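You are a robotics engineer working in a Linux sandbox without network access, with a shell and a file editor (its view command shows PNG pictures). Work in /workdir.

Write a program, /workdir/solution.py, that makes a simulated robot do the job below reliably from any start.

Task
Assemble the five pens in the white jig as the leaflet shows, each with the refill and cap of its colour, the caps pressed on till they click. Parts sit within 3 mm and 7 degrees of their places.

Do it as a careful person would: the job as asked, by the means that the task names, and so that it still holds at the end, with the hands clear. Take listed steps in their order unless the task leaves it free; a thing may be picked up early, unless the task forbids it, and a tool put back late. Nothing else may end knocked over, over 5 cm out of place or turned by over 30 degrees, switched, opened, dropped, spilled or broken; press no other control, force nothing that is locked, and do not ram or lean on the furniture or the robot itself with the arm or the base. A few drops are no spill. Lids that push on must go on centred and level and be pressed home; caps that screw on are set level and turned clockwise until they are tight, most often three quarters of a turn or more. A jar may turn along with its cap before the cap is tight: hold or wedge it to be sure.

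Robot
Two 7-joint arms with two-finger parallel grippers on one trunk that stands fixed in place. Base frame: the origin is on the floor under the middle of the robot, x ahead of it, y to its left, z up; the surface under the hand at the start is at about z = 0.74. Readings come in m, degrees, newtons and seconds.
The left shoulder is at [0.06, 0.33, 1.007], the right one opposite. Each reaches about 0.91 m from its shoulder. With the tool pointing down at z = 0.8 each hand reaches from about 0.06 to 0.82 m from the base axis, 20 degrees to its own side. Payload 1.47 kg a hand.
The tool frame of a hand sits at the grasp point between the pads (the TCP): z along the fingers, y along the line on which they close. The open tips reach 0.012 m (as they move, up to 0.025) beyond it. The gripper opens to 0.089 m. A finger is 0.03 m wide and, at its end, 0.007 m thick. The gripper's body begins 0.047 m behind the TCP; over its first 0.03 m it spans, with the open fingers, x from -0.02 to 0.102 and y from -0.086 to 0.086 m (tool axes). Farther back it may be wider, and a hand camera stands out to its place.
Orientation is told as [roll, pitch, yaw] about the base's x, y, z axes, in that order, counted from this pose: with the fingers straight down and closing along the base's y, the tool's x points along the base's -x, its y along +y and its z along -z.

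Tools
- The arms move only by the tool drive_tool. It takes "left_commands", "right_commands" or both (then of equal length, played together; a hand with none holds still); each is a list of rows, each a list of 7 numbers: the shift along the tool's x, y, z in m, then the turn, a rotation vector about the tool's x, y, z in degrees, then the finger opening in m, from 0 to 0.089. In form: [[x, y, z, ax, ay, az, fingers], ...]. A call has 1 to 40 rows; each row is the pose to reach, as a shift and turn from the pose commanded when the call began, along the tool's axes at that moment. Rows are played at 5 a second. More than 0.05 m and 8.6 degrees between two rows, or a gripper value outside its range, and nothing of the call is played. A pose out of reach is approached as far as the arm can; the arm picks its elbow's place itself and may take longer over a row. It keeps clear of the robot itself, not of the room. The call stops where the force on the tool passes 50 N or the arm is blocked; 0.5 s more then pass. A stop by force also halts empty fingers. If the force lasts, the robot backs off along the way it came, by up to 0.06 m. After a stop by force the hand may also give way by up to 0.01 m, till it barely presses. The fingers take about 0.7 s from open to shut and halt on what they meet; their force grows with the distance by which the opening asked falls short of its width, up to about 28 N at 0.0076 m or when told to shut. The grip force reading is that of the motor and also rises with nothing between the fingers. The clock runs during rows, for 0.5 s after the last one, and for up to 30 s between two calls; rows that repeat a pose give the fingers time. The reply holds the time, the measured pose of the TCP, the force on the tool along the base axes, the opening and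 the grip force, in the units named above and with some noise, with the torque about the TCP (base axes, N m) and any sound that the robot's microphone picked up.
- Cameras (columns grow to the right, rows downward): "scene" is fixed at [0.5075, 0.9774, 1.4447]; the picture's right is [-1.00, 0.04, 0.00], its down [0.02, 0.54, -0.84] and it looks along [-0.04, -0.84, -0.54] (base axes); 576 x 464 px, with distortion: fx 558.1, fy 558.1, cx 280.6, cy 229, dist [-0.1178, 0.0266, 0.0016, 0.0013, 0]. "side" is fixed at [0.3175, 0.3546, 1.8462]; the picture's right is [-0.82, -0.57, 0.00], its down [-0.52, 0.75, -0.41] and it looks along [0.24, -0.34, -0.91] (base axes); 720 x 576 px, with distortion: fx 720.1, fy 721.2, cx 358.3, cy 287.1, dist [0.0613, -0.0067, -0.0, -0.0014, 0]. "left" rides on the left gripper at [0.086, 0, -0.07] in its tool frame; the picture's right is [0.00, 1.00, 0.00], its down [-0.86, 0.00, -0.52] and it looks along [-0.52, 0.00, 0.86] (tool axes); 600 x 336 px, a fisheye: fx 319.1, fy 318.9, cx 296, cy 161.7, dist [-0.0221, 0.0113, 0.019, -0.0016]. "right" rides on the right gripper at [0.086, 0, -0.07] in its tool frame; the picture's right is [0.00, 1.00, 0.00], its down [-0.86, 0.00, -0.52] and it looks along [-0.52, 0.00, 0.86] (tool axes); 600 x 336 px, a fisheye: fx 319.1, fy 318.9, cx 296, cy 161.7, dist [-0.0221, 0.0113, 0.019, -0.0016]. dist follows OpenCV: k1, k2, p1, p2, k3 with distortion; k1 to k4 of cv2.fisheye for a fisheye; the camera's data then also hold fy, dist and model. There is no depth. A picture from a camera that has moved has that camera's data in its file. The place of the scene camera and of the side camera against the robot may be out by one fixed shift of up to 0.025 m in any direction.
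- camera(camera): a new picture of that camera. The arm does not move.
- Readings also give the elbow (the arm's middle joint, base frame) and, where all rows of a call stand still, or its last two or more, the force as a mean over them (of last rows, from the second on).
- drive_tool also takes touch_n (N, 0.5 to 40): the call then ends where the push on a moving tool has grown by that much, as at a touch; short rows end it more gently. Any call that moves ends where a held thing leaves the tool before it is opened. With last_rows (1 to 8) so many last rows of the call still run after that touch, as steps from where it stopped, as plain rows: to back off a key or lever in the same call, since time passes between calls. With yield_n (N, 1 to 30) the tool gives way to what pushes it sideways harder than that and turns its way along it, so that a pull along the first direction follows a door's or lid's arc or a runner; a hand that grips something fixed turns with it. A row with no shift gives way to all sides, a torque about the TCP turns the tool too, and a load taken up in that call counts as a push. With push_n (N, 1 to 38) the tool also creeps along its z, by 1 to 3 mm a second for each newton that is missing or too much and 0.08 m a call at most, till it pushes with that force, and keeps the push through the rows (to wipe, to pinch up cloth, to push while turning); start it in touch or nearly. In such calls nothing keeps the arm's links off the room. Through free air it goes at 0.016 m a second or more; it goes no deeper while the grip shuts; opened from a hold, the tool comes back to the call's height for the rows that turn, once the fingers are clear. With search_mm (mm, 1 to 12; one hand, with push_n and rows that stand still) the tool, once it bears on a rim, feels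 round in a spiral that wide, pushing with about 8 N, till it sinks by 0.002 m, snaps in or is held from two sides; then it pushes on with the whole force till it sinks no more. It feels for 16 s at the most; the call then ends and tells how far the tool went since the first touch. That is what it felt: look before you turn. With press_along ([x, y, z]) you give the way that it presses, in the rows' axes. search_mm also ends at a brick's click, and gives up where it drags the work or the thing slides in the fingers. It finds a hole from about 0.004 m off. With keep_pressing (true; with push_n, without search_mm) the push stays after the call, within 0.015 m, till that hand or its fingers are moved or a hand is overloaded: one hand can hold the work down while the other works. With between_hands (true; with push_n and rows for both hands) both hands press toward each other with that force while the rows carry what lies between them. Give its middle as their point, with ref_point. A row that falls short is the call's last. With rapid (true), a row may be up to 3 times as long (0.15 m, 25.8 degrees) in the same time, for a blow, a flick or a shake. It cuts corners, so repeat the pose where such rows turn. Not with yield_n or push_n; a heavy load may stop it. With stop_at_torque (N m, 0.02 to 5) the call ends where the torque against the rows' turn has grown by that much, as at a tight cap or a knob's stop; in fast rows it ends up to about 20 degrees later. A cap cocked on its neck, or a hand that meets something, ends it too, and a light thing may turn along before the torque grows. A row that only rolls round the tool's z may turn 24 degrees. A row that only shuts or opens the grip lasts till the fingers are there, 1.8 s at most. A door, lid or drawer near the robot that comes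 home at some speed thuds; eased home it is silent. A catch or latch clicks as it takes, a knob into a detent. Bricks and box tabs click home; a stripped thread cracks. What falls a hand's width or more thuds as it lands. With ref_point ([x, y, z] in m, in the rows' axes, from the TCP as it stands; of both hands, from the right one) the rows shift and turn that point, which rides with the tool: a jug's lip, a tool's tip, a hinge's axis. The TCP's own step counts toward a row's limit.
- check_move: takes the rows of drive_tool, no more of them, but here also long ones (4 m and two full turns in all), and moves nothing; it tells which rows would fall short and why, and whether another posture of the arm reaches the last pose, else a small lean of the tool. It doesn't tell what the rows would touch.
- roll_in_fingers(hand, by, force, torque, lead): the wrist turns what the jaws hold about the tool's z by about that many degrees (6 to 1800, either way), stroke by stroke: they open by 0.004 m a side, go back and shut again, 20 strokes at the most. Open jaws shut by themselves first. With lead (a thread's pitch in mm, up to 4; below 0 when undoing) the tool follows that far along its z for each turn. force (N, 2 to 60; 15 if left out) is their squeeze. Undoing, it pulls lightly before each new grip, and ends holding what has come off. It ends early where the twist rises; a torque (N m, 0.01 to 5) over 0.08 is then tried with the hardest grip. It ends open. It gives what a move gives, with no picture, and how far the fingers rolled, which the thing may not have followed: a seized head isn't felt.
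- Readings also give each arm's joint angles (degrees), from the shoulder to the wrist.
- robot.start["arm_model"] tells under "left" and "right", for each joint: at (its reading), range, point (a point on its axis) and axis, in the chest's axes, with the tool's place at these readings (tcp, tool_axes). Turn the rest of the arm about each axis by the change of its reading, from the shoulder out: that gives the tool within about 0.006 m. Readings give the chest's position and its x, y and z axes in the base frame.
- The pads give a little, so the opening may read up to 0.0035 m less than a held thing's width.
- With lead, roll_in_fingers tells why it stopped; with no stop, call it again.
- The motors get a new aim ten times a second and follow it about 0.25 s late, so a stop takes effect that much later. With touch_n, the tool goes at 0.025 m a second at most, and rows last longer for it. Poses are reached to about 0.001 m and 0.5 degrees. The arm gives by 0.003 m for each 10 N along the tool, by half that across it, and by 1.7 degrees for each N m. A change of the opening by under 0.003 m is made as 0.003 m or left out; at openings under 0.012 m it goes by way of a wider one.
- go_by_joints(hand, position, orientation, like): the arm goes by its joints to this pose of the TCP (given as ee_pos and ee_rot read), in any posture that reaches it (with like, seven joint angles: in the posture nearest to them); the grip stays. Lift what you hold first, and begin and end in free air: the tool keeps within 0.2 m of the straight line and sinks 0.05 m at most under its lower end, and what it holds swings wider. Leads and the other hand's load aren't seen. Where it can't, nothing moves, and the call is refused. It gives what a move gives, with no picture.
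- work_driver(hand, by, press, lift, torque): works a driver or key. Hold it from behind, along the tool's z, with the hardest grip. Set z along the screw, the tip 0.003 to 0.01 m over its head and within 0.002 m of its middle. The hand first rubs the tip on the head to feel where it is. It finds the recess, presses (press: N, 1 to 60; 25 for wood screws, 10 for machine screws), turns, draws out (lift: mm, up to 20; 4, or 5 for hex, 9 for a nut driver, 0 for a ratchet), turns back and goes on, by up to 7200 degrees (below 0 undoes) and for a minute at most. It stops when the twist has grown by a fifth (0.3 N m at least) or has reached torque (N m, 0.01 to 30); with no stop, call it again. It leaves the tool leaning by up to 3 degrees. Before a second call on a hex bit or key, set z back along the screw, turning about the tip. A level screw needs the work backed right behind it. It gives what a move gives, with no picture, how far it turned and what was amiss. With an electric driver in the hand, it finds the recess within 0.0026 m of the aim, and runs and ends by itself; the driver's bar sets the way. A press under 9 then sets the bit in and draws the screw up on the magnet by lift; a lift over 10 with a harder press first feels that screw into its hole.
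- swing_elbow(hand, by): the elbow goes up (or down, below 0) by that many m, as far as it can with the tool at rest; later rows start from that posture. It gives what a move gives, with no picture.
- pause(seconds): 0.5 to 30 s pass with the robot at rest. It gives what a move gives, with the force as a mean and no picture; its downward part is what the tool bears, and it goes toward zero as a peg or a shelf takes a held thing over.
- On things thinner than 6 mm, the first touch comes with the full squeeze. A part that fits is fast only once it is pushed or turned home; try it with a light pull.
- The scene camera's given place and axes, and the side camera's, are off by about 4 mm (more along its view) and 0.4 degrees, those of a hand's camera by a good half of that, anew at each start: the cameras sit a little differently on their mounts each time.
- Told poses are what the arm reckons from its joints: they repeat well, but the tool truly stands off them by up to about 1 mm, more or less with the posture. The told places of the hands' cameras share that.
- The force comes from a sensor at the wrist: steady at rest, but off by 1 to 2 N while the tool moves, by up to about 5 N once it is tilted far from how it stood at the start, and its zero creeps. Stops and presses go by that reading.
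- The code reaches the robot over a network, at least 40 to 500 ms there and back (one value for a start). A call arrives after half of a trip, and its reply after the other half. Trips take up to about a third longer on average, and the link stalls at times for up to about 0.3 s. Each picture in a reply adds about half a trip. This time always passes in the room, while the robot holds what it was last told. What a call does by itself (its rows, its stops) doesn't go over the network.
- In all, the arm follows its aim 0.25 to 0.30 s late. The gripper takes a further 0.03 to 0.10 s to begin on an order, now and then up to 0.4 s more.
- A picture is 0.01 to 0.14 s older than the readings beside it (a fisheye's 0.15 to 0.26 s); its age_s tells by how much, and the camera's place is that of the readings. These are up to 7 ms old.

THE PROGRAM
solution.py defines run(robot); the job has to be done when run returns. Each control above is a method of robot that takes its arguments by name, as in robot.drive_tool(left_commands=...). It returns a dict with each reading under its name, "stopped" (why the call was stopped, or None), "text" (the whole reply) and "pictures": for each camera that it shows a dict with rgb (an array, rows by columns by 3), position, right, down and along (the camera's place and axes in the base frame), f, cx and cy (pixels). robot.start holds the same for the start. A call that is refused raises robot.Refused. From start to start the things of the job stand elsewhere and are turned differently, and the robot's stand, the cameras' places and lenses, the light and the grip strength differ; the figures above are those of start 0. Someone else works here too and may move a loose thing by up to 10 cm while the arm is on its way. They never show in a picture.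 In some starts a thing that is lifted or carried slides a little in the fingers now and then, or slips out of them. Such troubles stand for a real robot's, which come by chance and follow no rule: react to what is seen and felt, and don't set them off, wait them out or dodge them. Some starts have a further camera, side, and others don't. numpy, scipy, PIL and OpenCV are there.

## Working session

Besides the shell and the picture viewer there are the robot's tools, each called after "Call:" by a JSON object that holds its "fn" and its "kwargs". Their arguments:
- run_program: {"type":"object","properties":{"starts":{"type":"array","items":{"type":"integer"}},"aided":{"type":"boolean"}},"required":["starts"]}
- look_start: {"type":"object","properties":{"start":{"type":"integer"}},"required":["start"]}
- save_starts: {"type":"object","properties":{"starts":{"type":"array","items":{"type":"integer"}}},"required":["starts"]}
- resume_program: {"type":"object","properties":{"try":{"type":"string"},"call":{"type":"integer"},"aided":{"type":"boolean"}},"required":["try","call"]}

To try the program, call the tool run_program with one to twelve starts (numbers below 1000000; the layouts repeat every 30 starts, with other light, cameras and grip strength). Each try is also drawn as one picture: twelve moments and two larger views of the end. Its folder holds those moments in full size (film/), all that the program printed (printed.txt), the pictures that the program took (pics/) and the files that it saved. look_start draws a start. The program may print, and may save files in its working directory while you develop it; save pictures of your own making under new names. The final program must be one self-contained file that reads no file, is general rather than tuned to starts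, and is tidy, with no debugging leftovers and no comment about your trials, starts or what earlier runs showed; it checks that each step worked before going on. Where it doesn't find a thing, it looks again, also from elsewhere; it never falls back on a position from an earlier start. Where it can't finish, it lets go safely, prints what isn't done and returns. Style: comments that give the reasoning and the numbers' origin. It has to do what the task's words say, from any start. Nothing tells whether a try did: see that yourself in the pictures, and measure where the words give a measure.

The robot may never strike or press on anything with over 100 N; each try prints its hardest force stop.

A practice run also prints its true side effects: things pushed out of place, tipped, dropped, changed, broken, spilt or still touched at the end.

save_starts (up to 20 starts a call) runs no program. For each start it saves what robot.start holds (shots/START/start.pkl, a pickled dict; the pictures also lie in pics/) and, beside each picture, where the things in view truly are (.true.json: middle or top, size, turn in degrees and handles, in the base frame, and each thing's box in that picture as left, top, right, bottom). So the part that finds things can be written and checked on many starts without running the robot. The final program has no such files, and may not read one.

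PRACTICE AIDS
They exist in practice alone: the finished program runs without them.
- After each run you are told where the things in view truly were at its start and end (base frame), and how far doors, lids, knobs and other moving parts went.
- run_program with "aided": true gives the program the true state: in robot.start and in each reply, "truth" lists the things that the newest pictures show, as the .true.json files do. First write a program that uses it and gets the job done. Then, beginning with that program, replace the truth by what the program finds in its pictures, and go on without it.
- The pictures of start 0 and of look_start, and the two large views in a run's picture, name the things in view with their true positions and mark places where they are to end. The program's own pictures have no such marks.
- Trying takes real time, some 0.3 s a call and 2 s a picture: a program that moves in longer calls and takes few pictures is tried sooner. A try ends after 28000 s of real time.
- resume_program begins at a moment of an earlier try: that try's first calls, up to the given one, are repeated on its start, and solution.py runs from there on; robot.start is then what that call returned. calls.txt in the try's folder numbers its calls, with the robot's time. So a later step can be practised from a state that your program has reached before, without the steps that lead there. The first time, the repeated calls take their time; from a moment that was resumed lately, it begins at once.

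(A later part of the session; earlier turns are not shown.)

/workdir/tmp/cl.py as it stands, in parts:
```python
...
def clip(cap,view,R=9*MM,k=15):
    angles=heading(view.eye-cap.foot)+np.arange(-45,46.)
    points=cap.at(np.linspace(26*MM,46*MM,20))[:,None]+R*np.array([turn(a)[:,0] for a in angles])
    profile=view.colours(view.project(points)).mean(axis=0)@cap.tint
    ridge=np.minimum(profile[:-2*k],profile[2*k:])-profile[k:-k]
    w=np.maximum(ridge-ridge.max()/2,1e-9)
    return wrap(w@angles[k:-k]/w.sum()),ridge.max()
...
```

View /workdir/tmp/end_0.png

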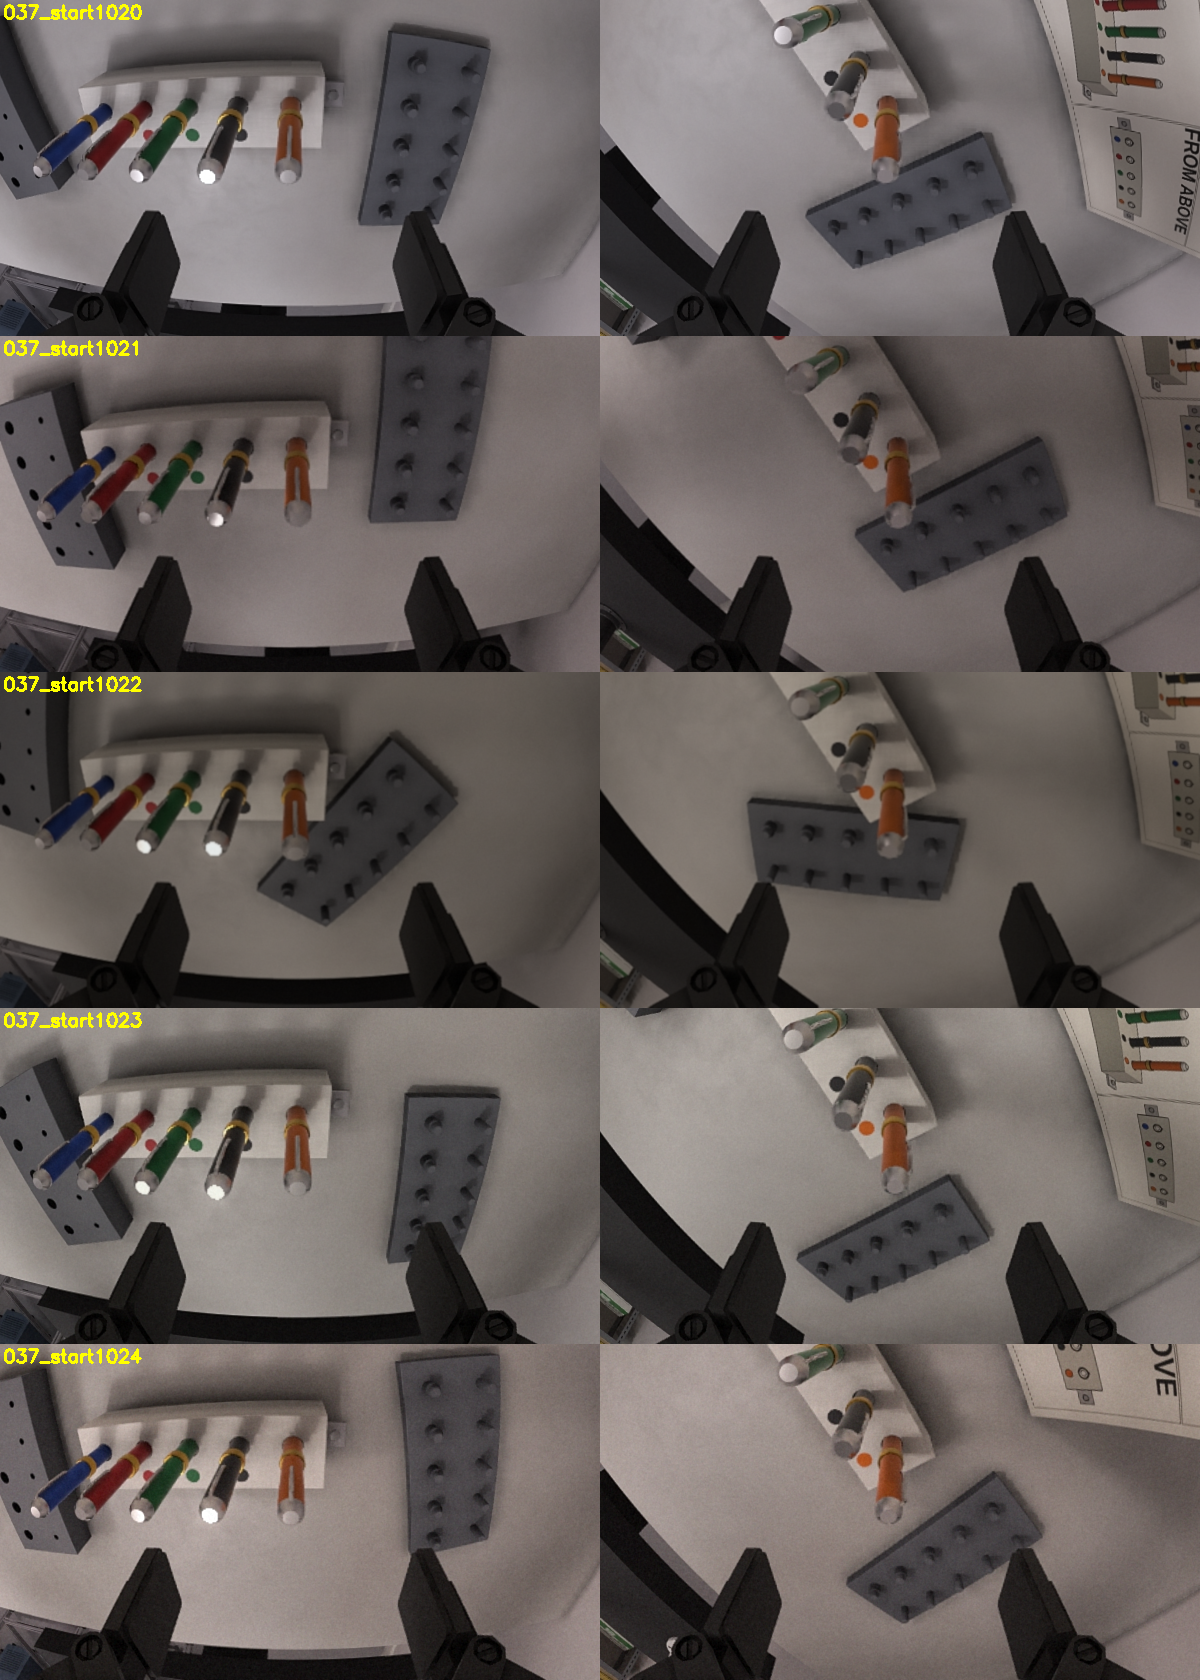

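View /workdir/tmp/end_1.png

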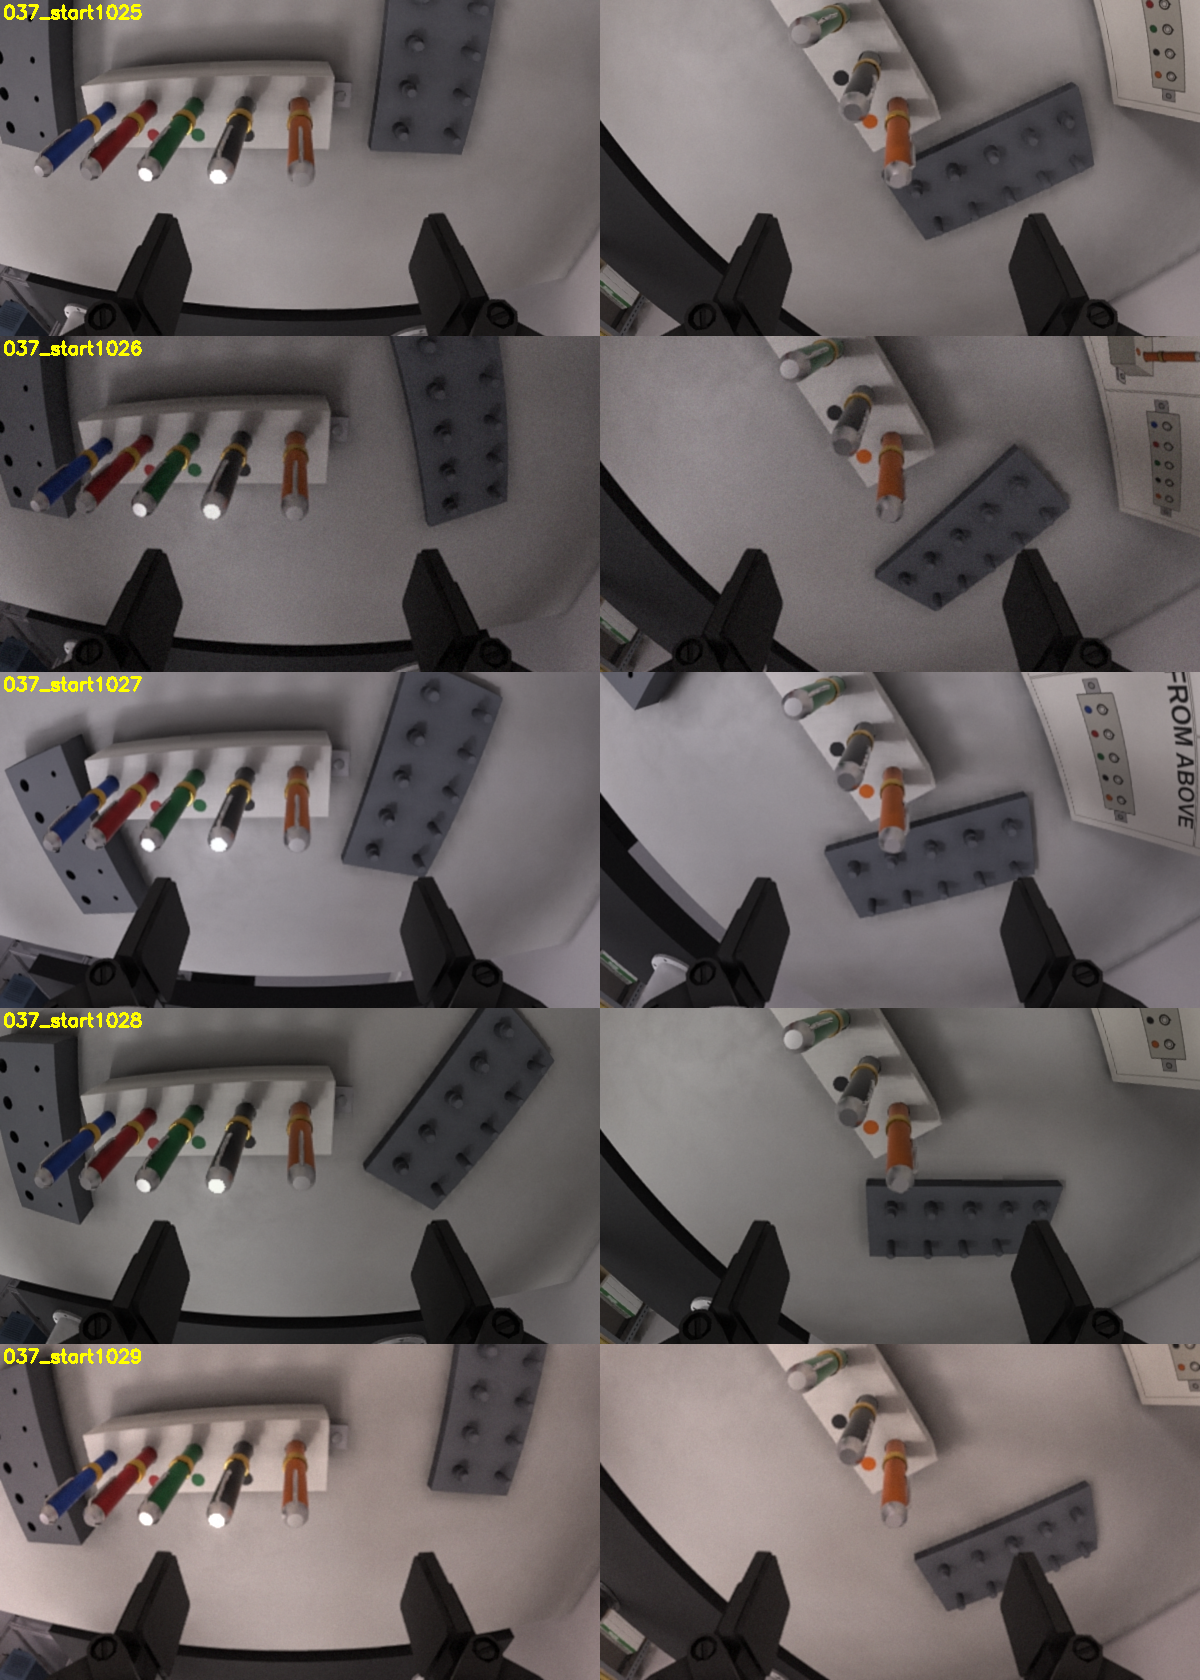

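Call:
{"fn": "run_program", "kwargs": {"starts": [1030,1031,1032,1033,1034,1035,1036,1037,1038,1039]}}

```text
start 1030: the program ran to its end; ended at 1474 s after 627 calls; force stops 0; side effects: none; picture: runs/038_start1030/film.png
truly, at the start (base frame, m): pen barrel middle [0.582, 0.257, 0.789], turned -124.0 degrees; pen refill middle [0.487, 0.257, 0.795], turned -124.0 degrees; centre ring middle [0.377, -0.238, 0.768], turned -54.0 degrees; pen barrel middle [0.482, 0.323, 0.789], turned -124.0 degrees; pen refill middle [0.587, 0.19, 0.795], turned -124.0 degrees; centre ring middle [0.409, -0.214, 0.768], turned -54.0 degrees; pen barrel middle [0.616, 0.235, 0.789], turned -124.0 degrees; pen refill middle [0.52, 0.235, 0.795], turned -124.0 degrees; centre ring middle [0.442, -0.191, 0.768], turned -54.0 degrees; pen barrel middle [0.516, 0.301, 0.789], turned -124.0 degrees; pen refill middle [0.453, 0.279, 0.795], turned -124.0 degrees; centre ring middle [0.474, -0.167, 0.768], turned -54.0 degrees; pen barrel middle [0.549, 0.279, 0.789], turned -124.0 degrees; pen refill middle [0.554, 0.212, 0.795], turned -124.0 degrees; centre ring middle [0.507, -0.144, 0.768], turned -54.0 degrees; pen cap middle [0.474, -0.232, 0.784], turned -54.0 degrees
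truly, at the end (base frame, m): pen barrel middle [0.538, 0.11, 0.789], turned -109.0 degrees; pen refill middle [0.538, 0.11, 0.813], turned -164.0 degrees; centre ring middle [0.538, 0.11, 0.82], turned -113.0 degrees; pen barrel middle [0.538, 0.07, 0.789], turned -100.0 degrees; pen refill middle [0.539, 0.07, 0.813], turned -130.0 degrees; centre ring middle [0.538, 0.07, 0.82], turned -103.0 degrees; pen barrel middle [0.538, 0.03, 0.789], turned -121.0 degrees; pen refill middle [0.538, 0.03, 0.813], turned -162.0 degrees; centre ring middle [0.538, 0.03, 0.82], turned -117.0 degrees; pen barrel middle [0.538, -0.01, 0.789], turned -95.0 degrees; pen refill middle [0.539, -0.01, 0.813], turned -146.0 degrees; centre ring middle [0.538, -0.01, 0.82], turned -87.0 degrees; pen barrel middle [0.538, -0.05, 0.789], turned -114.0 degrees; pen refill middle [0.538, -0.05, 0.813], turned -97.0 degrees; centre ring middle [0.538, -0.05, 0.82], turned -80.0 degrees; pen cap middle [0.539, 0.11, 0.855], turned -89.0 degrees
Trying again: the refill of pen 5 has slipped out of the fingers.
All five pens are assembled.

start 1031: the program ran to its end; ended at 968 s after 506 calls; force stops 0; side effects: none; picture: runs/038_start1031/film.png
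truly, at the start (base frame, m): pen barrel middle [0.617, 0.345, 0.789], turned -94.0 degrees; pen refill middle [0.534, 0.297, 0.795], turned -94.0 degrees; centre ring middle [0.419, -0.099, 0.768], turned -100.0 degrees; pen barrel middle [0.497, 0.353, 0.789], turned -94.0 degrees; pen refill middle [0.654, 0.289, 0.795], turned -94.0 degrees; centre ring middle [0.458, -0.107, 0.768], turned -100.0 degrees; pen barrel middle [0.657, 0.342, 0.789], turned -94.0 degrees; pen refill middle [0.574, 0.295, 0.795], turned -94.0 degrees; centre ring middle [0.498, -0.114, 0.768], turned -100.0 degrees; pen barrel middle [0.537, 0.35, 0.789], turned -94.0 degrees; pen refill middle [0.494, 0.3, 0.795], turned -94.0 degrees; centre ring middle [0.537, -0.121, 0.768], turned -100.0 degrees; pen barrel middle [0.577, 0.348, 0.789], turned -94.0 degrees; pen refill middle [0.615, 0.292, 0.795], turned -94.0 degrees; centre ring middle [0.576, -0.128, 0.768], turned -100.0 degrees; pen cap middle [0.49, -0.165, 0.784], turned -100.0 degrees
truly, at the end (base frame, m): pen barrel middle [0.538, 0.16, 0.789], turned -84.0 degrees; pen refill middle [0.539, 0.161, 0.813], turned -116.0 degrees; centre ring middle [0.538, 0.16, 0.82], turned -96.0 degrees; pen barrel middle [0.538, 0.12, 0.789], turned -96.0 degrees; pen refill middle [0.538, 0.12, 0.813], turned -118.0 degrees; centre ring middle [0.538, 0.121, 0.82], turned -105.0 degrees; pen barrel middle [0.538, 0.08, 0.789], turned -103.0 degrees; pen refill middle [0.539, 0.081, 0.813], turned -124.0 degrees; centre ring middle [0.538, 0.08, 0.82], turned -105.0 degrees; pen barrel middle [0.539, 0.04, 0.789], turned -109.0 degrees; pen refill middle [0.538, 0.04, 0.813], turned -128.0 degrees; centre ring middle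 [0.539, 0.04, 0.82], turned -106.0 degrees; pen barrel middle [0.538, 0.0, 0.789], turned -113.0 degrees; pen refill middle [0.538, 0.0, 0.813], turned -141.0 degrees; centre ring middle [0.538, 0.0, 0.82], turned -75.0 degrees; pen cap middle [0.54, 0.16, 0.855], turned -89.0 degrees
Trying again: the barrel of pen 1 has slipped out of the fingers.
All five pens are assembled.

start 1032: the program ran to its end; ended at 1538 s after 707 calls; force stops 0; side effects: none; picture: runs/038_start1032/film.png
truly, at the start (base frame, m): pen barrel middle [0.637, 0.116, 0.789], turned -112.0 degrees; pen refill middle [0.543, 0.098, 0.795], turned -112.0 degrees; centre ring middle [0.41, -0.261, 0.768], turned -123.0 degrees; pen barrel middle [0.526, 0.162, 0.789], turned -112.0 degrees; pen refill middle [0.654, 0.052, 0.795], turned -112.0 degrees; centre ring middle [0.444, -0.282, 0.768], turned -123.0 degrees; pen barrel middle [0.674, 0.101, 0.789], turned -112.0 degrees; pen refill middle [0.58, 0.082, 0.795], turned -112.0 degrees; centre ring middle [0.477, -0.304, 0.768], turned -123.0 degrees; pen barrel middle [0.563, 0.147, 0.789], turned -112.0 degrees; pen refill middle [0.506, 0.113, 0.795], turned -112.0 degrees; centre ring middle [0.511, -0.325, 0.768], turned -123.0 degrees; pen barrel middle [0.6, 0.132, 0.789], turned -112.0 degrees; pen refill middle [0.618, 0.067, 0.795], turned -112.0 degrees; centre ring middle [0.545, -0.347, 0.768], turned -123.0 degrees; pen cap middle [0.45, -0.348, 0.784], turned -123.0 degrees
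truly, at the end (base frame, m): pen barrel middle [0.538, -0.04, 0.789], turned -115.0 degrees; pen refill middle [0.538, -0.04, 0.813], turned -133.0 degrees; centre ring middle [0.538, -0.04, 0.82], turned -99.0 degrees; pen barrel middle [0.538, -0.08, 0.789], turned -124.0 degrees; pen refill middle [0.538, -0.08, 0.813], turned -133.0 degrees; centre ring middle [0.538, -0.079, 0.82], turned -107.0 degrees; pen barrel middle [0.538, -0.12, 0.789], turned -127.0 degrees; pen refill middle [0.538, -0.12, 0.813], turned -136.0 degrees; centre ring middle [0.538, -0.12, 0.82], turned -105.0 degrees; pen barrel middle [0.538, -0.16, 0.789], turned -141.0 degrees; pen refill middle [0.539, -0.16, 0.813], turned -141.0 degrees; centre ring middle [0.538, -0.16, 0.82], turned -102.0 degrees; pen barrel middle [0.538, -0.2, 0.789], turned 129.0 degrees; pen refill middle [0.538, -0.199, 0.813], turned -146.0 degrees; centre ring middle [0.538, -0.199, 0.82], turned -79.0 degrees; pen cap middle [0.539, -0.04, 0.855], turned -91.0 degrees
Trying again: the barrel of pen 5 has slipped out of the fingers.
Trying again: the barrel of pen 5 has slipped out of the fingers.
Trying again: the refill of pen 3 has slipped out of the fingers.
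All five pens are assembled.

start 1033: the program ran to its end; ended at 1040 s after 523 calls; force stops 0; side effects: none; picture: runs/038_start1033/film.png
truly, at the start (base frame, m): pen barrel middle [0.758, 0.251, 0.789], turned -91.0 degrees; pen refill middle [0.677, 0.2, 0.795], turned -91.0 degrees; centre ring middle [0.567, -0.182, 0.768], turned -71.0 degrees; pen barrel middle [0.638, 0.254, 0.789], turned -91.0 degrees; pen refill middle [0.797, 0.197, 0.795], turned -91.0 degrees; centre ring middle [0.605, -0.169, 0.768], turned -71.0 degrees; pen barrel middle [0.798, 0.25, 0.789], turned -91.0 degrees; pen refill middle [0.717, 0.199, 0.795], turned -91.0 degrees; centre ring middle [0.643, -0.156, 0.768], turned -71.0 degrees; pen barrel middle [0.678, 0.253, 0.789], turned -91.0 degrees; pen refill middle [0.637, 0.201, 0.795], turned -91.0 degrees; centre ring middle [0.681, -0.142, 0.768], turned -71.0 degrees; pen barrel middle [0.718, 0.252, 0.789], turned -91.0 degrees; pen refill middle [0.758, 0.198, 0.795], turned -91.0 degrees; centre ring middle [0.719, -0.129, 0.768], turned -71.0 degrees; pen cap middle [0.661, -0.204, 0.784], turned -71.0 degrees
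truly, at the end (base frame, m): pen barrel middle [0.638, 0.11, 0.789], turned -123.0 degrees; pen refill middle [0.638, 0.11, 0.813], turned -119.0 degrees; centre ring middle [0.638, 0.11, 0.82], turned -92.0 degrees; pen barrel middle [0.638, 0.07, 0.789], turned -99.0 degrees; pen refill middle [0.639, 0.069, 0.813], turned -103.0 degrees; centre ring middle [0.638, 0.069, 0.82], turned 49.0 degrees; pen barrel middle [0.638, 0.03, 0.789], turned -127.0 degrees; pen refill middle [0.639, 0.03, 0.813], turned -124.0 degrees; centre ring middle [0.639, 0.03, 0.82], turned -107.0 degrees; pen barrel middle [0.638, -0.01, 0.789], turned -113.0 degrees; pen refill middle [0.639, -0.01, 0.813], turned -116.0 degrees; centre ring middle [0.638, -0.011, 0.82], turned -112.0 degrees; pen barrel middle [0.638, -0.05, 0.789], turned -117.0 degrees; pen refill middle [0.639, -0.05, 0.813], turned -118.0 degrees; centre ring middle [0.638, -0.049, 0.82], turned -59.0 degrees; pen cap middle [0.64, 0.11, 0.855], turned -88.0 degrees
All five pens are assembled.

start 1034: the program ran to its end; ended at 919 s after 497 calls; force stops 0; side effects: none; picture: runs/038_start1034/film.png
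truly, at the start (base frame, m): pen barrel middle [0.591, 0.388, 0.789], turned -80.0 degrees; pen refill middle [0.522, 0.322, 0.795], turned -80.0 degrees; centre ring middle [0.497, -0.084, 0.768], turned -123.0 degrees; pen barrel middle [0.473, 0.368, 0.789], turned -80.0 degrees; pen refill middle [0.64, 0.342, 0.795], turned -80.0 degrees; centre ring middle [0.53, -0.106, 0.768], turned -123.0 degrees; pen barrel middle [0.631, 0.394, 0.789], turned -80.0 degrees; pen refill middle [0.561, 0.329, 0.795], turned -80.0 degrees; centre ring middle [0.564, -0.127, 0.768], turned -123.0 degrees; pen barrel middle [0.512, 0.374, 0.789], turned -80.0 degrees; pen refill middle [0.482, 0.315, 0.795], turned -80.0 degrees; centre ring middle [0.598, -0.149, 0.768], turned -123.0 degrees; pen barrel middle [0.552, 0.381, 0.789], turned -80.0 degrees; pen refill middle [0.601, 0.336, 0.795], turned -80.0 degrees; centre ring middle [0.631, -0.171, 0.768], turned -123.0 degrees; pen cap middle [0.537, -0.172, 0.784], turned -123.0 degrees
truly, at the end (base frame, m): pen barrel middle [0.538, 0.16, 0.789], turned -101.0 degrees; pen refill middle [0.538, 0.16, 0.813], turned -101.0 degrees; centre ring middle [0.538, 0.16, 0.82], turned -102.0 degrees; pen barrel middle [0.538, 0.12, 0.789], turned -97.0 degrees; pen refill middle [0.539, 0.12, 0.813], turned -120.0 degrees; centre ring middle [0.538, 0.12, 0.82], turned 175.0 degrees; pen barrel middle [0.538, 0.08, 0.789], turned -105.0 degrees; pen refill middle [0.539, 0.08, 0.813], turned -106.0 degrees; centre ring middle [0.539, 0.08, 0.82], turned -178.0 degrees; pen barrel middle [0.538, 0.04, 0.789], turned -110.0 degrees; pen refill middle [0.538, 0.04, 0.813], turned -110.0 degrees; centre ring middle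 [0.538, 0.04, 0.82], turned -173.0 degrees; pen barrel middle [0.538, 0.0, 0.789], turned -117.0 degrees; pen refill middle [0.538, 0.0, 0.813], turned -125.0 degrees; centre ring middle [0.538, 0.0, 0.82], turned -173.0 degrees; pen cap middle [0.539, 0.16, 0.855], turned -88.0 degrees
All five pens are assembled.

start 1035: the program ran to its end; ended at 809 s after 442 calls; force stops 0; side effects: none; picture: runs/038_start1035/film.png
truly, at the start (base frame, m): pen barrel middle [0.631, 0.168, 0.789], turned -68.0 degrees; pen refill middle [0.576, 0.089, 0.795], turned -68.0 degrees; centre ring middle [0.503, -0.318, 0.768], turned -81.0 degrees; pen barrel middle [0.519, 0.124, 0.789], turned -68.0 degrees; pen refill middle [0.688, 0.134, 0.795], turned -68.0 degrees; centre ring middle [0.543, -0.312, 0.768], turned -81.0 degrees; pen barrel middle [0.668, 0.183, 0.789], turned -68.0 degrees; pen refill middle [0.613, 0.104, 0.795], turned -68.0 degrees; centre ring middle [0.583, -0.306, 0.768], turned -81.0 degrees; pen barrel middle [0.556, 0.139, 0.789], turned -68.0 degrees; pen refill middle [0.539, 0.075, 0.795], turned -68.0 degrees; centre ring middle [0.622, -0.299, 0.768], turned -81.0 degrees; pen barrel middle [0.593, 0.153, 0.789], turned -68.0 degrees; pen refill middle [0.651, 0.119, 0.795], turned -68.0 degrees; centre ring middle [0.662, -0.293, 0.768], turned -81.0 degrees; pen cap middle [0.592, -0.357, 0.784], turned -81.0 degrees
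truly, at the end (base frame, m): pen barrel middle [0.588, 0.01, 0.789], turned -85.0 degrees; pen refill middle [0.589, 0.01, 0.813], turned -60.0 degrees; centre ring middle [0.588, 0.01, 0.82], turned -96.0 degrees; pen barrel middle [0.588, -0.03, 0.789], turned -77.0 degrees; pen refill middle [0.588, -0.03, 0.813], turned -91.0 degrees; centre ring middle [0.588, -0.03, 0.82], turned -106.0 degrees; pen barrel middle [0.589, -0.07, 0.789], turned -100.0 degrees; pen refill middle [0.589, -0.07, 0.813], turned -79.0 degrees; centre ring middle [0.589, -0.07, 0.82], turned -106.0 degrees; pen barrel middle [0.588, -0.11, 0.789], turned -87.0 degrees; pen refill middle [0.588, -0.11, 0.813], turned -71.0 degrees; centre ring middle [0.588, -0.11, 0.82], turned -107.0 degrees; pen barrel middle [0.588, -0.15, 0.789], turned -97.0 degrees; pen refill middle [0.588, -0.149, 0.813], turned -85.0 degrees; centre ring middle [0.588, -0.149, 0.82], turned -77.0 degrees; pen cap middle [0.59, 0.01, 0.855], turned -90.0 degrees
All five pens are assembled.

start 1036: the program ran to its end; ended at 979 s after 551 calls; force stops 0; side effects: none; picture: runs/038_start1036/film.png
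truly, at the start (base frame, m): pen barrel middle [0.591, 0.209, 0.789], turned -95.0 degrees; pen refill middle [0.507, 0.162, 0.795], turned -95.0 degrees; centre ring middle [0.582, -0.194, 0.768], turned -127.0 degrees; pen barrel middle [0.471, 0.219, 0.789], turned -95.0 degrees; pen refill middle [0.627, 0.152, 0.795], turned -95.0 degrees; centre ring middle [0.614, -0.218, 0.768], turned -127.0 degrees; pen barrel middle [0.631, 0.205, 0.789], turned -95.0 degrees; pen refill middle [0.547, 0.159, 0.795], turned -95.0 degrees; centre ring middle [0.646, -0.242, 0.768], turned -127.0 degrees; pen barrel middle [0.511, 0.215, 0.789], turned -95.0 degrees; pen refill middle [0.467, 0.166, 0.795], turned -95.0 degrees; centre ring middle [0.678, -0.266, 0.768], turned -127.0 degrees; pen barrel middle [0.551, 0.212, 0.789], turned -95.0 degrees; pen refill middle [0.588, 0.156, 0.795], turned -95.0 degrees; centre ring middle [0.71, -0.29, 0.768], turned -127.0 degrees; pen cap middle [0.616, -0.284, 0.784], turned -127.0 degrees
truly, at the end (base frame, m): pen barrel middle [0.638, 0.06, 0.789], turned -105.0 degrees; pen refill middle [0.638, 0.06, 0.813], turned -79.0 degrees; centre ring middle [0.638, 0.06, 0.82], turned -96.0 degrees; pen barrel middle [0.638, 0.02, 0.789], turned -107.0 degrees; pen refill middle [0.638, 0.02, 0.813], turned -104.0 degrees; centre ring middle [0.638, 0.02, 0.82], turned -173.0 degrees; pen barrel middle [0.638, -0.02, 0.789], turned -106.0 degrees; pen refill middle [0.639, -0.02, 0.813], turned -110.0 degrees; centre ring middle [0.638, -0.02, 0.82], turned -166.0 degrees; pen barrel middle [0.638, -0.06, 0.789], turned -122.0 degrees; pen refill middle [0.639, -0.06, 0.813], turned -85.0 degrees; centre ring middle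 [0.638, -0.059, 0.82], turned -107.0 degrees; pen barrel middle [0.638, -0.1, 0.789], turned -124.0 degrees; pen refill middle [0.639, -0.099, 0.813], turned -113.0 degrees; centre ring middle [0.638, -0.099, 0.82], turned -76.0 degrees; pen cap middle [0.64, 0.06, 0.855], turned -90.0 degrees
All five pens are assembled.

start 1037: the program ran to its end; ended at 890 s after 522 calls; force stops 0; side effects: none; picture: runs/038_start1037/film.png
truly, at the start (base frame, m): pen barrel middle [0.731, 0.231, 0.789], turned -81.0 degrees; pen refill middle [0.661, 0.166, 0.795], turned -81.0 degrees; centre ring middle [0.533, -0.127, 0.768], turned -119.0 degrees; pen barrel middle [0.613, 0.212, 0.789], turned -81.0 degrees; pen refill middle [0.78, 0.186, 0.795], turned -81.0 degrees; centre ring middle [0.569, -0.146, 0.768], turned -119.0 degrees; pen barrel middle [0.771, 0.238, 0.789], turned -81.0 degrees; pen refill middle [0.701, 0.172, 0.795], turned -81.0 degrees; centre ring middle [0.604, -0.165, 0.768], turned -119.0 degrees; pen barrel middle [0.652, 0.218, 0.789], turned -81.0 degrees; pen refill middle [0.622, 0.159, 0.795], turned -81.0 degrees; centre ring middle [0.639, -0.184, 0.768], turned -119.0 degrees; pen barrel middle [0.692, 0.225, 0.789], turned -81.0 degrees; pen refill middle [0.741, 0.179, 0.795], turned -81.0 degrees; centre ring middle [0.674, -0.204, 0.768], turned -119.0 degrees; pen cap middle [0.58, -0.212, 0.784], turned -119.0 degrees
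truly, at the end (base frame, m): pen barrel middle [0.688, 0.06, 0.789], turned -84.0 degrees; pen refill middle [0.688, 0.06, 0.813], turned -84.0 degrees; centre ring middle [0.688, 0.06, 0.82], turned -89.0 degrees; pen barrel middle [0.688, 0.02, 0.789], turned -84.0 degrees; pen refill middle [0.688, 0.02, 0.813], turned -88.0 degrees; centre ring middle [0.688, 0.02, 0.82], turned 36.0 degrees; pen barrel middle [0.688, -0.02, 0.789], turned -92.0 degrees; pen refill middle [0.688, -0.02, 0.813], turned -88.0 degrees; centre ring middle [0.688, -0.02, 0.82], turned -76.0 degrees; pen barrel middle [0.688, -0.059, 0.789], turned -98.0 degrees; pen refill middle [0.688, -0.059, 0.813], turned -94.0 degrees; centre ring middle [0.688, -0.059, 0.82], turned -99.0 degrees; pen barrel middle [0.688, -0.1, 0.789], turned -113.0 degrees; pen refill middle [0.689, -0.1, 0.813], turned -90.0 degrees; centre ring middle [0.689, -0.1, 0.82], turned -165.0 degrees; pen cap middle [0.69, 0.06, 0.855], turned -90.0 degrees
All five pens are assembled.

start 1038: the program ran to its end; ended at 861 s after 468 calls; force stops 0; side effects: none; picture: runs/038_start1038/film.png
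truly, at the start (base frame, m): pen barrel middle [0.495, 0.281, 0.789], turned -97.0 degrees; pen refill middle [0.41, 0.239, 0.795], turned -97.0 degrees; centre ring middle [0.484, -0.112, 0.768], turned -118.0 degrees; pen barrel middle [0.376, 0.296, 0.789], turned -97.0 degrees; pen refill middle [0.529, 0.224, 0.795], turned -97.0 degrees; centre ring middle [0.519, -0.131, 0.768], turned -118.0 degrees; pen barrel middle [0.535, 0.276, 0.789], turned -97.0 degrees; pen refill middle [0.449, 0.234, 0.795], turned -97.0 degrees; centre ring middle [0.554, -0.15, 0.768], turned -118.0 degrees; pen barrel middle [0.416, 0.291, 0.789], turned -97.0 degrees; pen refill middle [0.37, 0.244, 0.795], turned -97.0 degrees; centre ring middle [0.59, -0.169, 0.768], turned -118.0 degrees; pen barrel middle [0.456, 0.286, 0.789], turned -97.0 degrees; pen refill middle [0.49, 0.228, 0.795], turned -97.0 degrees; centre ring middle [0.625, -0.187, 0.768], turned -118.0 degrees; pen cap middle [0.531, -0.197, 0.784], turned -118.0 degrees
truly, at the end (base frame, m): pen barrel middle [0.538, 0.11, 0.789], turned -105.0 degrees; pen refill middle [0.539, 0.111, 0.813], turned -129.0 degrees; centre ring middle [0.539, 0.11, 0.82], turned -98.0 degrees; pen barrel middle [0.538, 0.07, 0.789], turned -112.0 degrees; pen refill middle [0.538, 0.07, 0.813], turned -126.0 degrees; centre ring middle [0.538, 0.07, 0.82], turned -178.0 degrees; pen barrel middle [0.538, 0.03, 0.789], turned -113.0 degrees; pen refill middle [0.539, 0.03, 0.813], turned -126.0 degrees; centre ring middle [0.538, 0.031, 0.82], turned -173.0 degrees; pen barrel middle [0.538, -0.01, 0.789], turned -115.0 degrees; pen refill middle [0.538, -0.01, 0.813], turned -120.0 degrees; centre ring middle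 [0.538, -0.01, 0.82], turned -172.0 degrees; pen barrel middle [0.538, -0.05, 0.789], turned -98.0 degrees; pen refill middle [0.539, -0.05, 0.813], turned -120.0 degrees; centre ring middle [0.538, -0.05, 0.82], turned -43.0 degrees; pen cap middle [0.54, 0.11, 0.855], turned -90.0 degrees
All five pens are assembled.

start 1039: the program ran to its end; ended at 946 s after 546 calls; force stops 0; side effects: none; picture: runs/038_start1039/film.png
truly, at the start (base frame, m): pen barrel middle [0.743, 0.189, 0.789], turned -109.0 degrees; pen refill middle [0.65, 0.166, 0.795], turned -109.0 degrees; centre ring middle [0.536, -0.253, 0.768], turned -102.0 degrees; pen barrel middle [0.629, 0.229, 0.789], turned -109.0 degrees; pen refill middle [0.763, 0.126, 0.795], turned -109.0 degrees; centre ring middle [0.575, -0.262, 0.768], turned -102.0 degrees; pen barrel middle [0.781, 0.176, 0.789], turned -109.0 degrees; pen refill middle [0.688, 0.152, 0.795], turned -109.0 degrees; centre ring middle [0.614, -0.271, 0.768], turned -102.0 degrees; pen barrel middle [0.667, 0.216, 0.789], turned -109.0 degrees; pen refill middle [0.612, 0.179, 0.795], turned -109.0 degrees; centre ring middle [0.653, -0.279, 0.768], turned -102.0 degrees; pen barrel middle [0.705, 0.203, 0.789], turned -109.0 degrees; pen refill middle [0.726, 0.139, 0.795], turned -109.0 degrees; centre ring middle [0.692, -0.288, 0.768], turned -102.0 degrees; pen cap middle [0.605, -0.322, 0.784], turned -102.0 degrees
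truly, at the end (base frame, m): pen barrel middle [0.638, 0.01, 0.789], turned -112.0 degrees; pen refill middle [0.638, 0.01, 0.813], turned -119.0 degrees; centre ring middle [0.638, 0.01, 0.82], turned -97.0 degrees; pen barrel middle [0.638, -0.03, 0.789], turned -112.0 degrees; pen refill middle [0.638, -0.03, 0.813], turned -127.0 degrees; centre ring middle [0.638, -0.03, 0.82], turned -109.0 degrees; pen barrel middle [0.638, -0.069, 0.789], turned -128.0 degrees; pen refill middle [0.638, -0.069, 0.813], turned -128.0 degrees; centre ring middle [0.638, -0.07, 0.82], turned -101.0 degrees; pen barrel middle [0.639, -0.11, 0.789], turned -134.0 degrees; pen refill middle [0.639, -0.11, 0.813], turned -134.0 degrees; centre ring middle [0.639, -0.11, 0.82], turned -106.0 degrees; pen barrel middle [0.638, -0.15, 0.789], turned -132.0 degrees; pen refill middle [0.639, -0.149, 0.813], turned -127.0 degrees; centre ring middle [0.638, -0.149, 0.82], turned -64.0 degrees; pen cap middle [0.64, 0.01, 0.855], turned -87.0 degrees
All five pens are assembled.
```

```bash
cd /workdir && cat > tmp/t61.py <<'E'
import glob,cv2,numpy as np,sys
run=sys.argv[1]
ims=[]
for d in sorted(glob.glob(f'/workdir/runs/{run}_start*')):
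    f=sorted(glob.glob(d+'/pics/*.png'))[-2]
    im=cv2.imread(f)[30:230,0:400]
    im=cv2.resize(im,None,fx=1.5,fy=1.5,interpolation=cv2.INTER_CUBIC)
    cv2.putText(im,d.split('/')[-1],(3,18),0,0.6,(0,255,255),2); ims.append(im)
while len(ims)%2: ims.append(ims[0]*0)
cv2.imwrite('/workdir/tmp/end.png',np.vstack([np.hstack(ims[k:k+2]) for k in range(0,len(ims),2)]))
E
python3 tmp/t61.py 038
```

```text
(no output)
```

View /workdir/tmp/end.png

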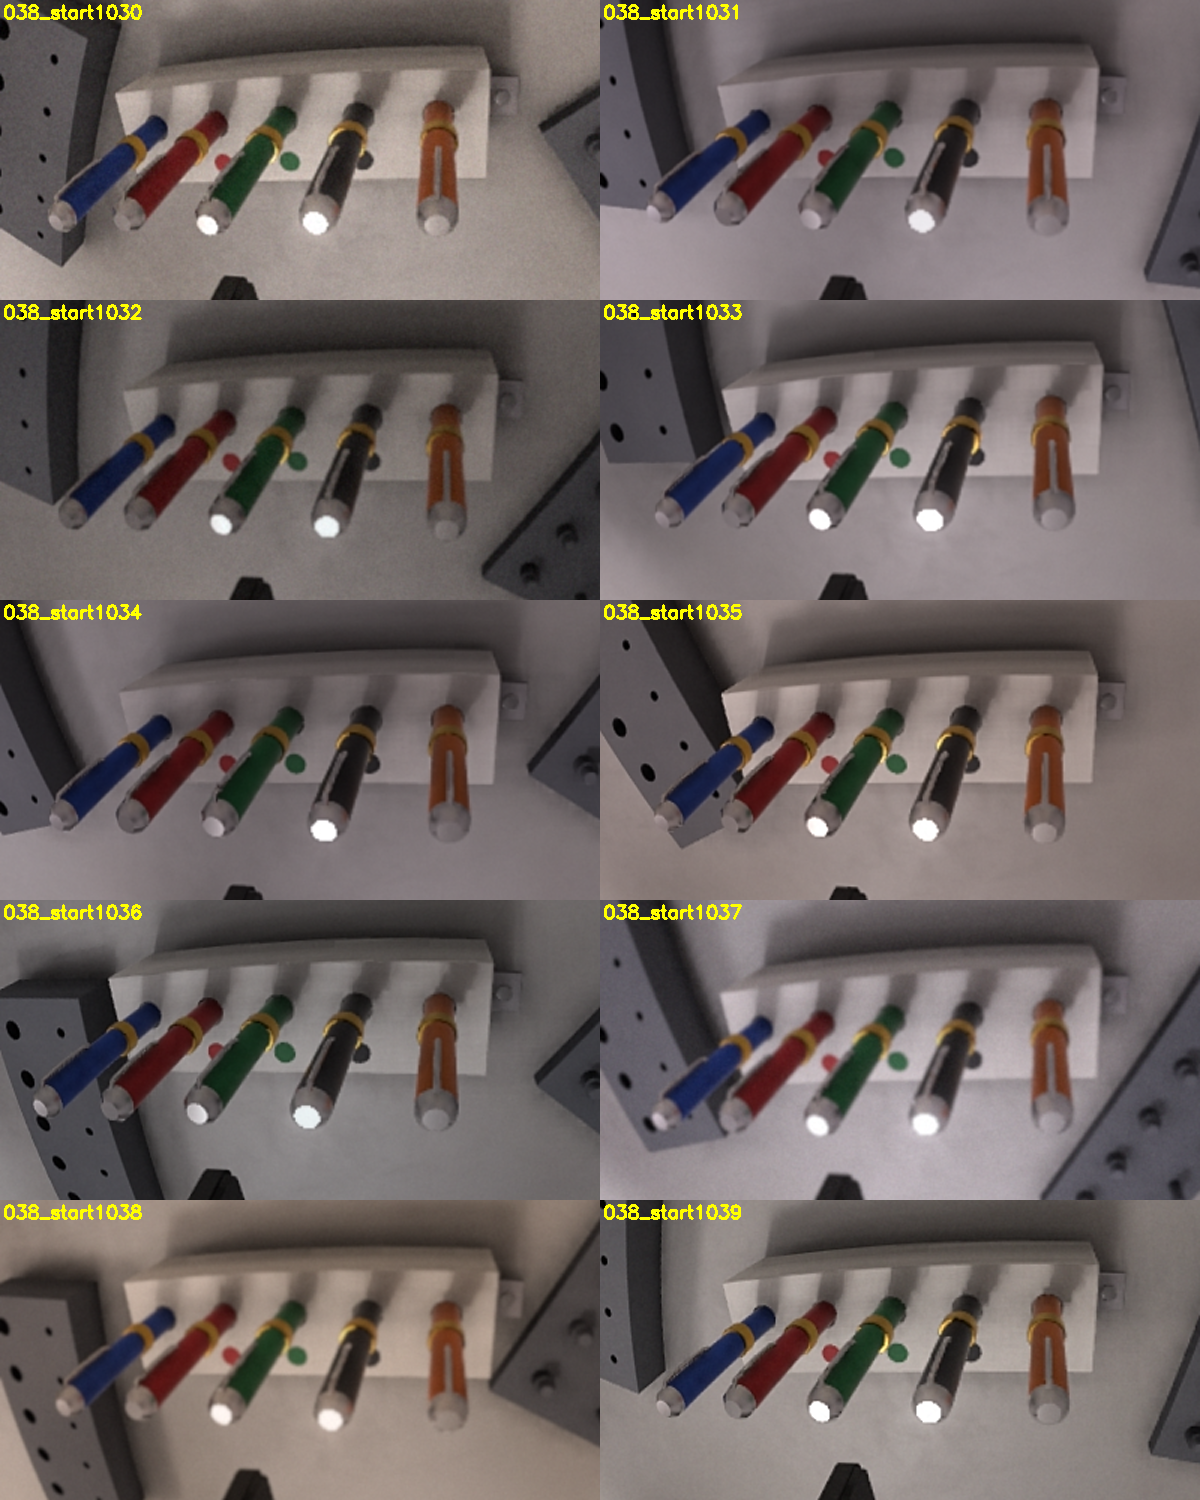

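View /workdir/runs/038_start1030/film.png

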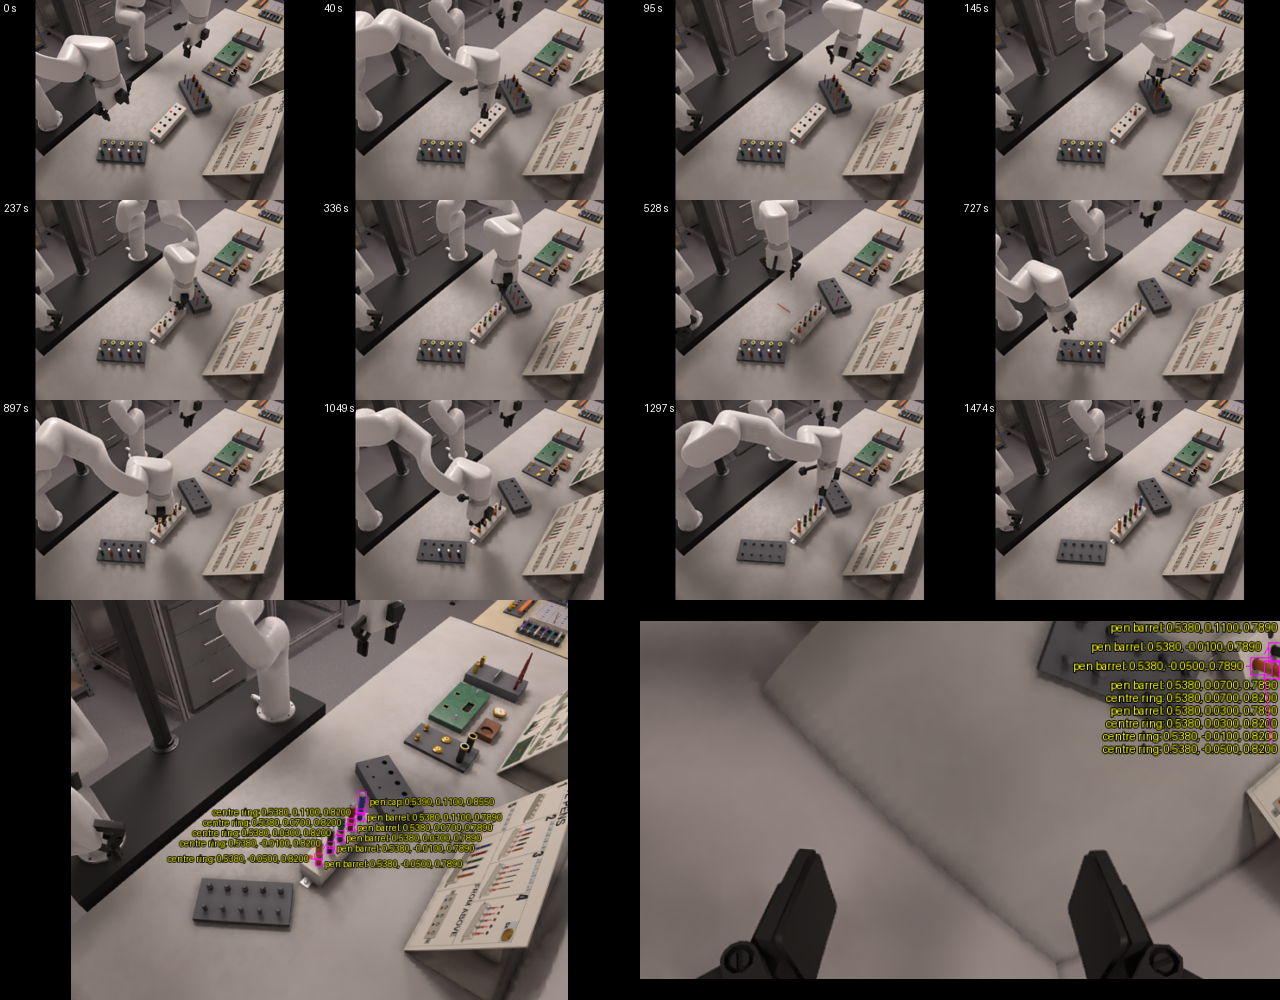

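View /workdir/runs/038_start1032/film.png

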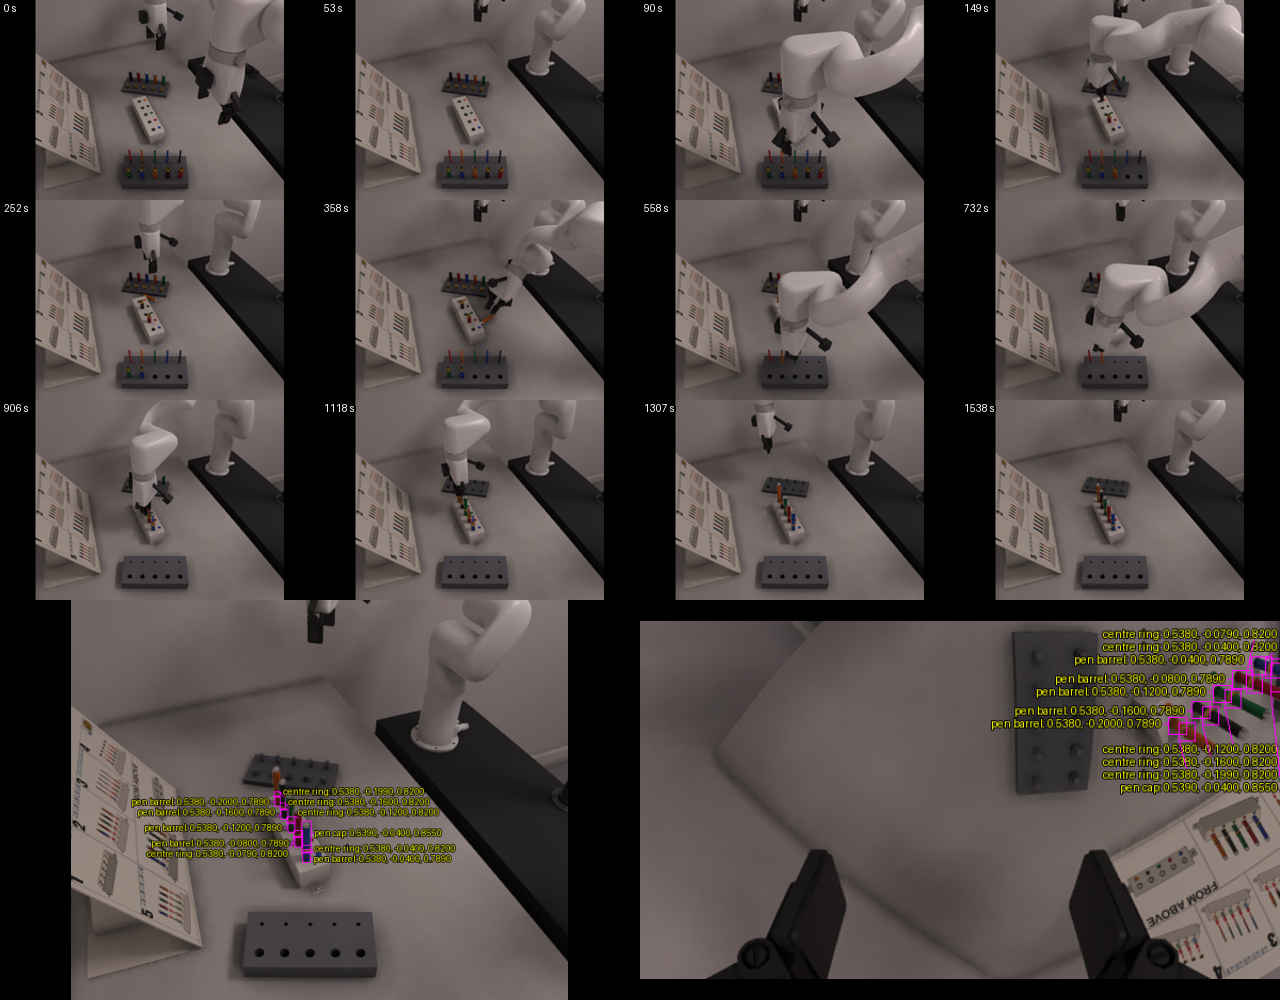

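```bash
cd /workdir && cat > tmp/t62.py <<'E'
import glob,cv2,numpy as np,sys
ims=[]
for n in sys.argv[1:]:
    d='/workdir/runs/'+n
    f=sorted(glob.glob(d+'/film/*.png')); a,b=cv2.imread(f[0]),cv2.imread(f[-1])
    im=np.dstack([a.mean(2),a.mean(2),b.mean(2)]); im=np.clip(im*1.5,0,255).astype(np.uint8)[:,70:570].copy()
    cv2.putText(im,n,(3,14),0,0.5,(0,255,255),1); ims.append(im)
cv2.imwrite('/workdir/tmp/a.png',np.hstack(ims))
E
python3 tmp/t62.py 038_start1030 038_start1031 038_start1032
```

```text
(no output)
```

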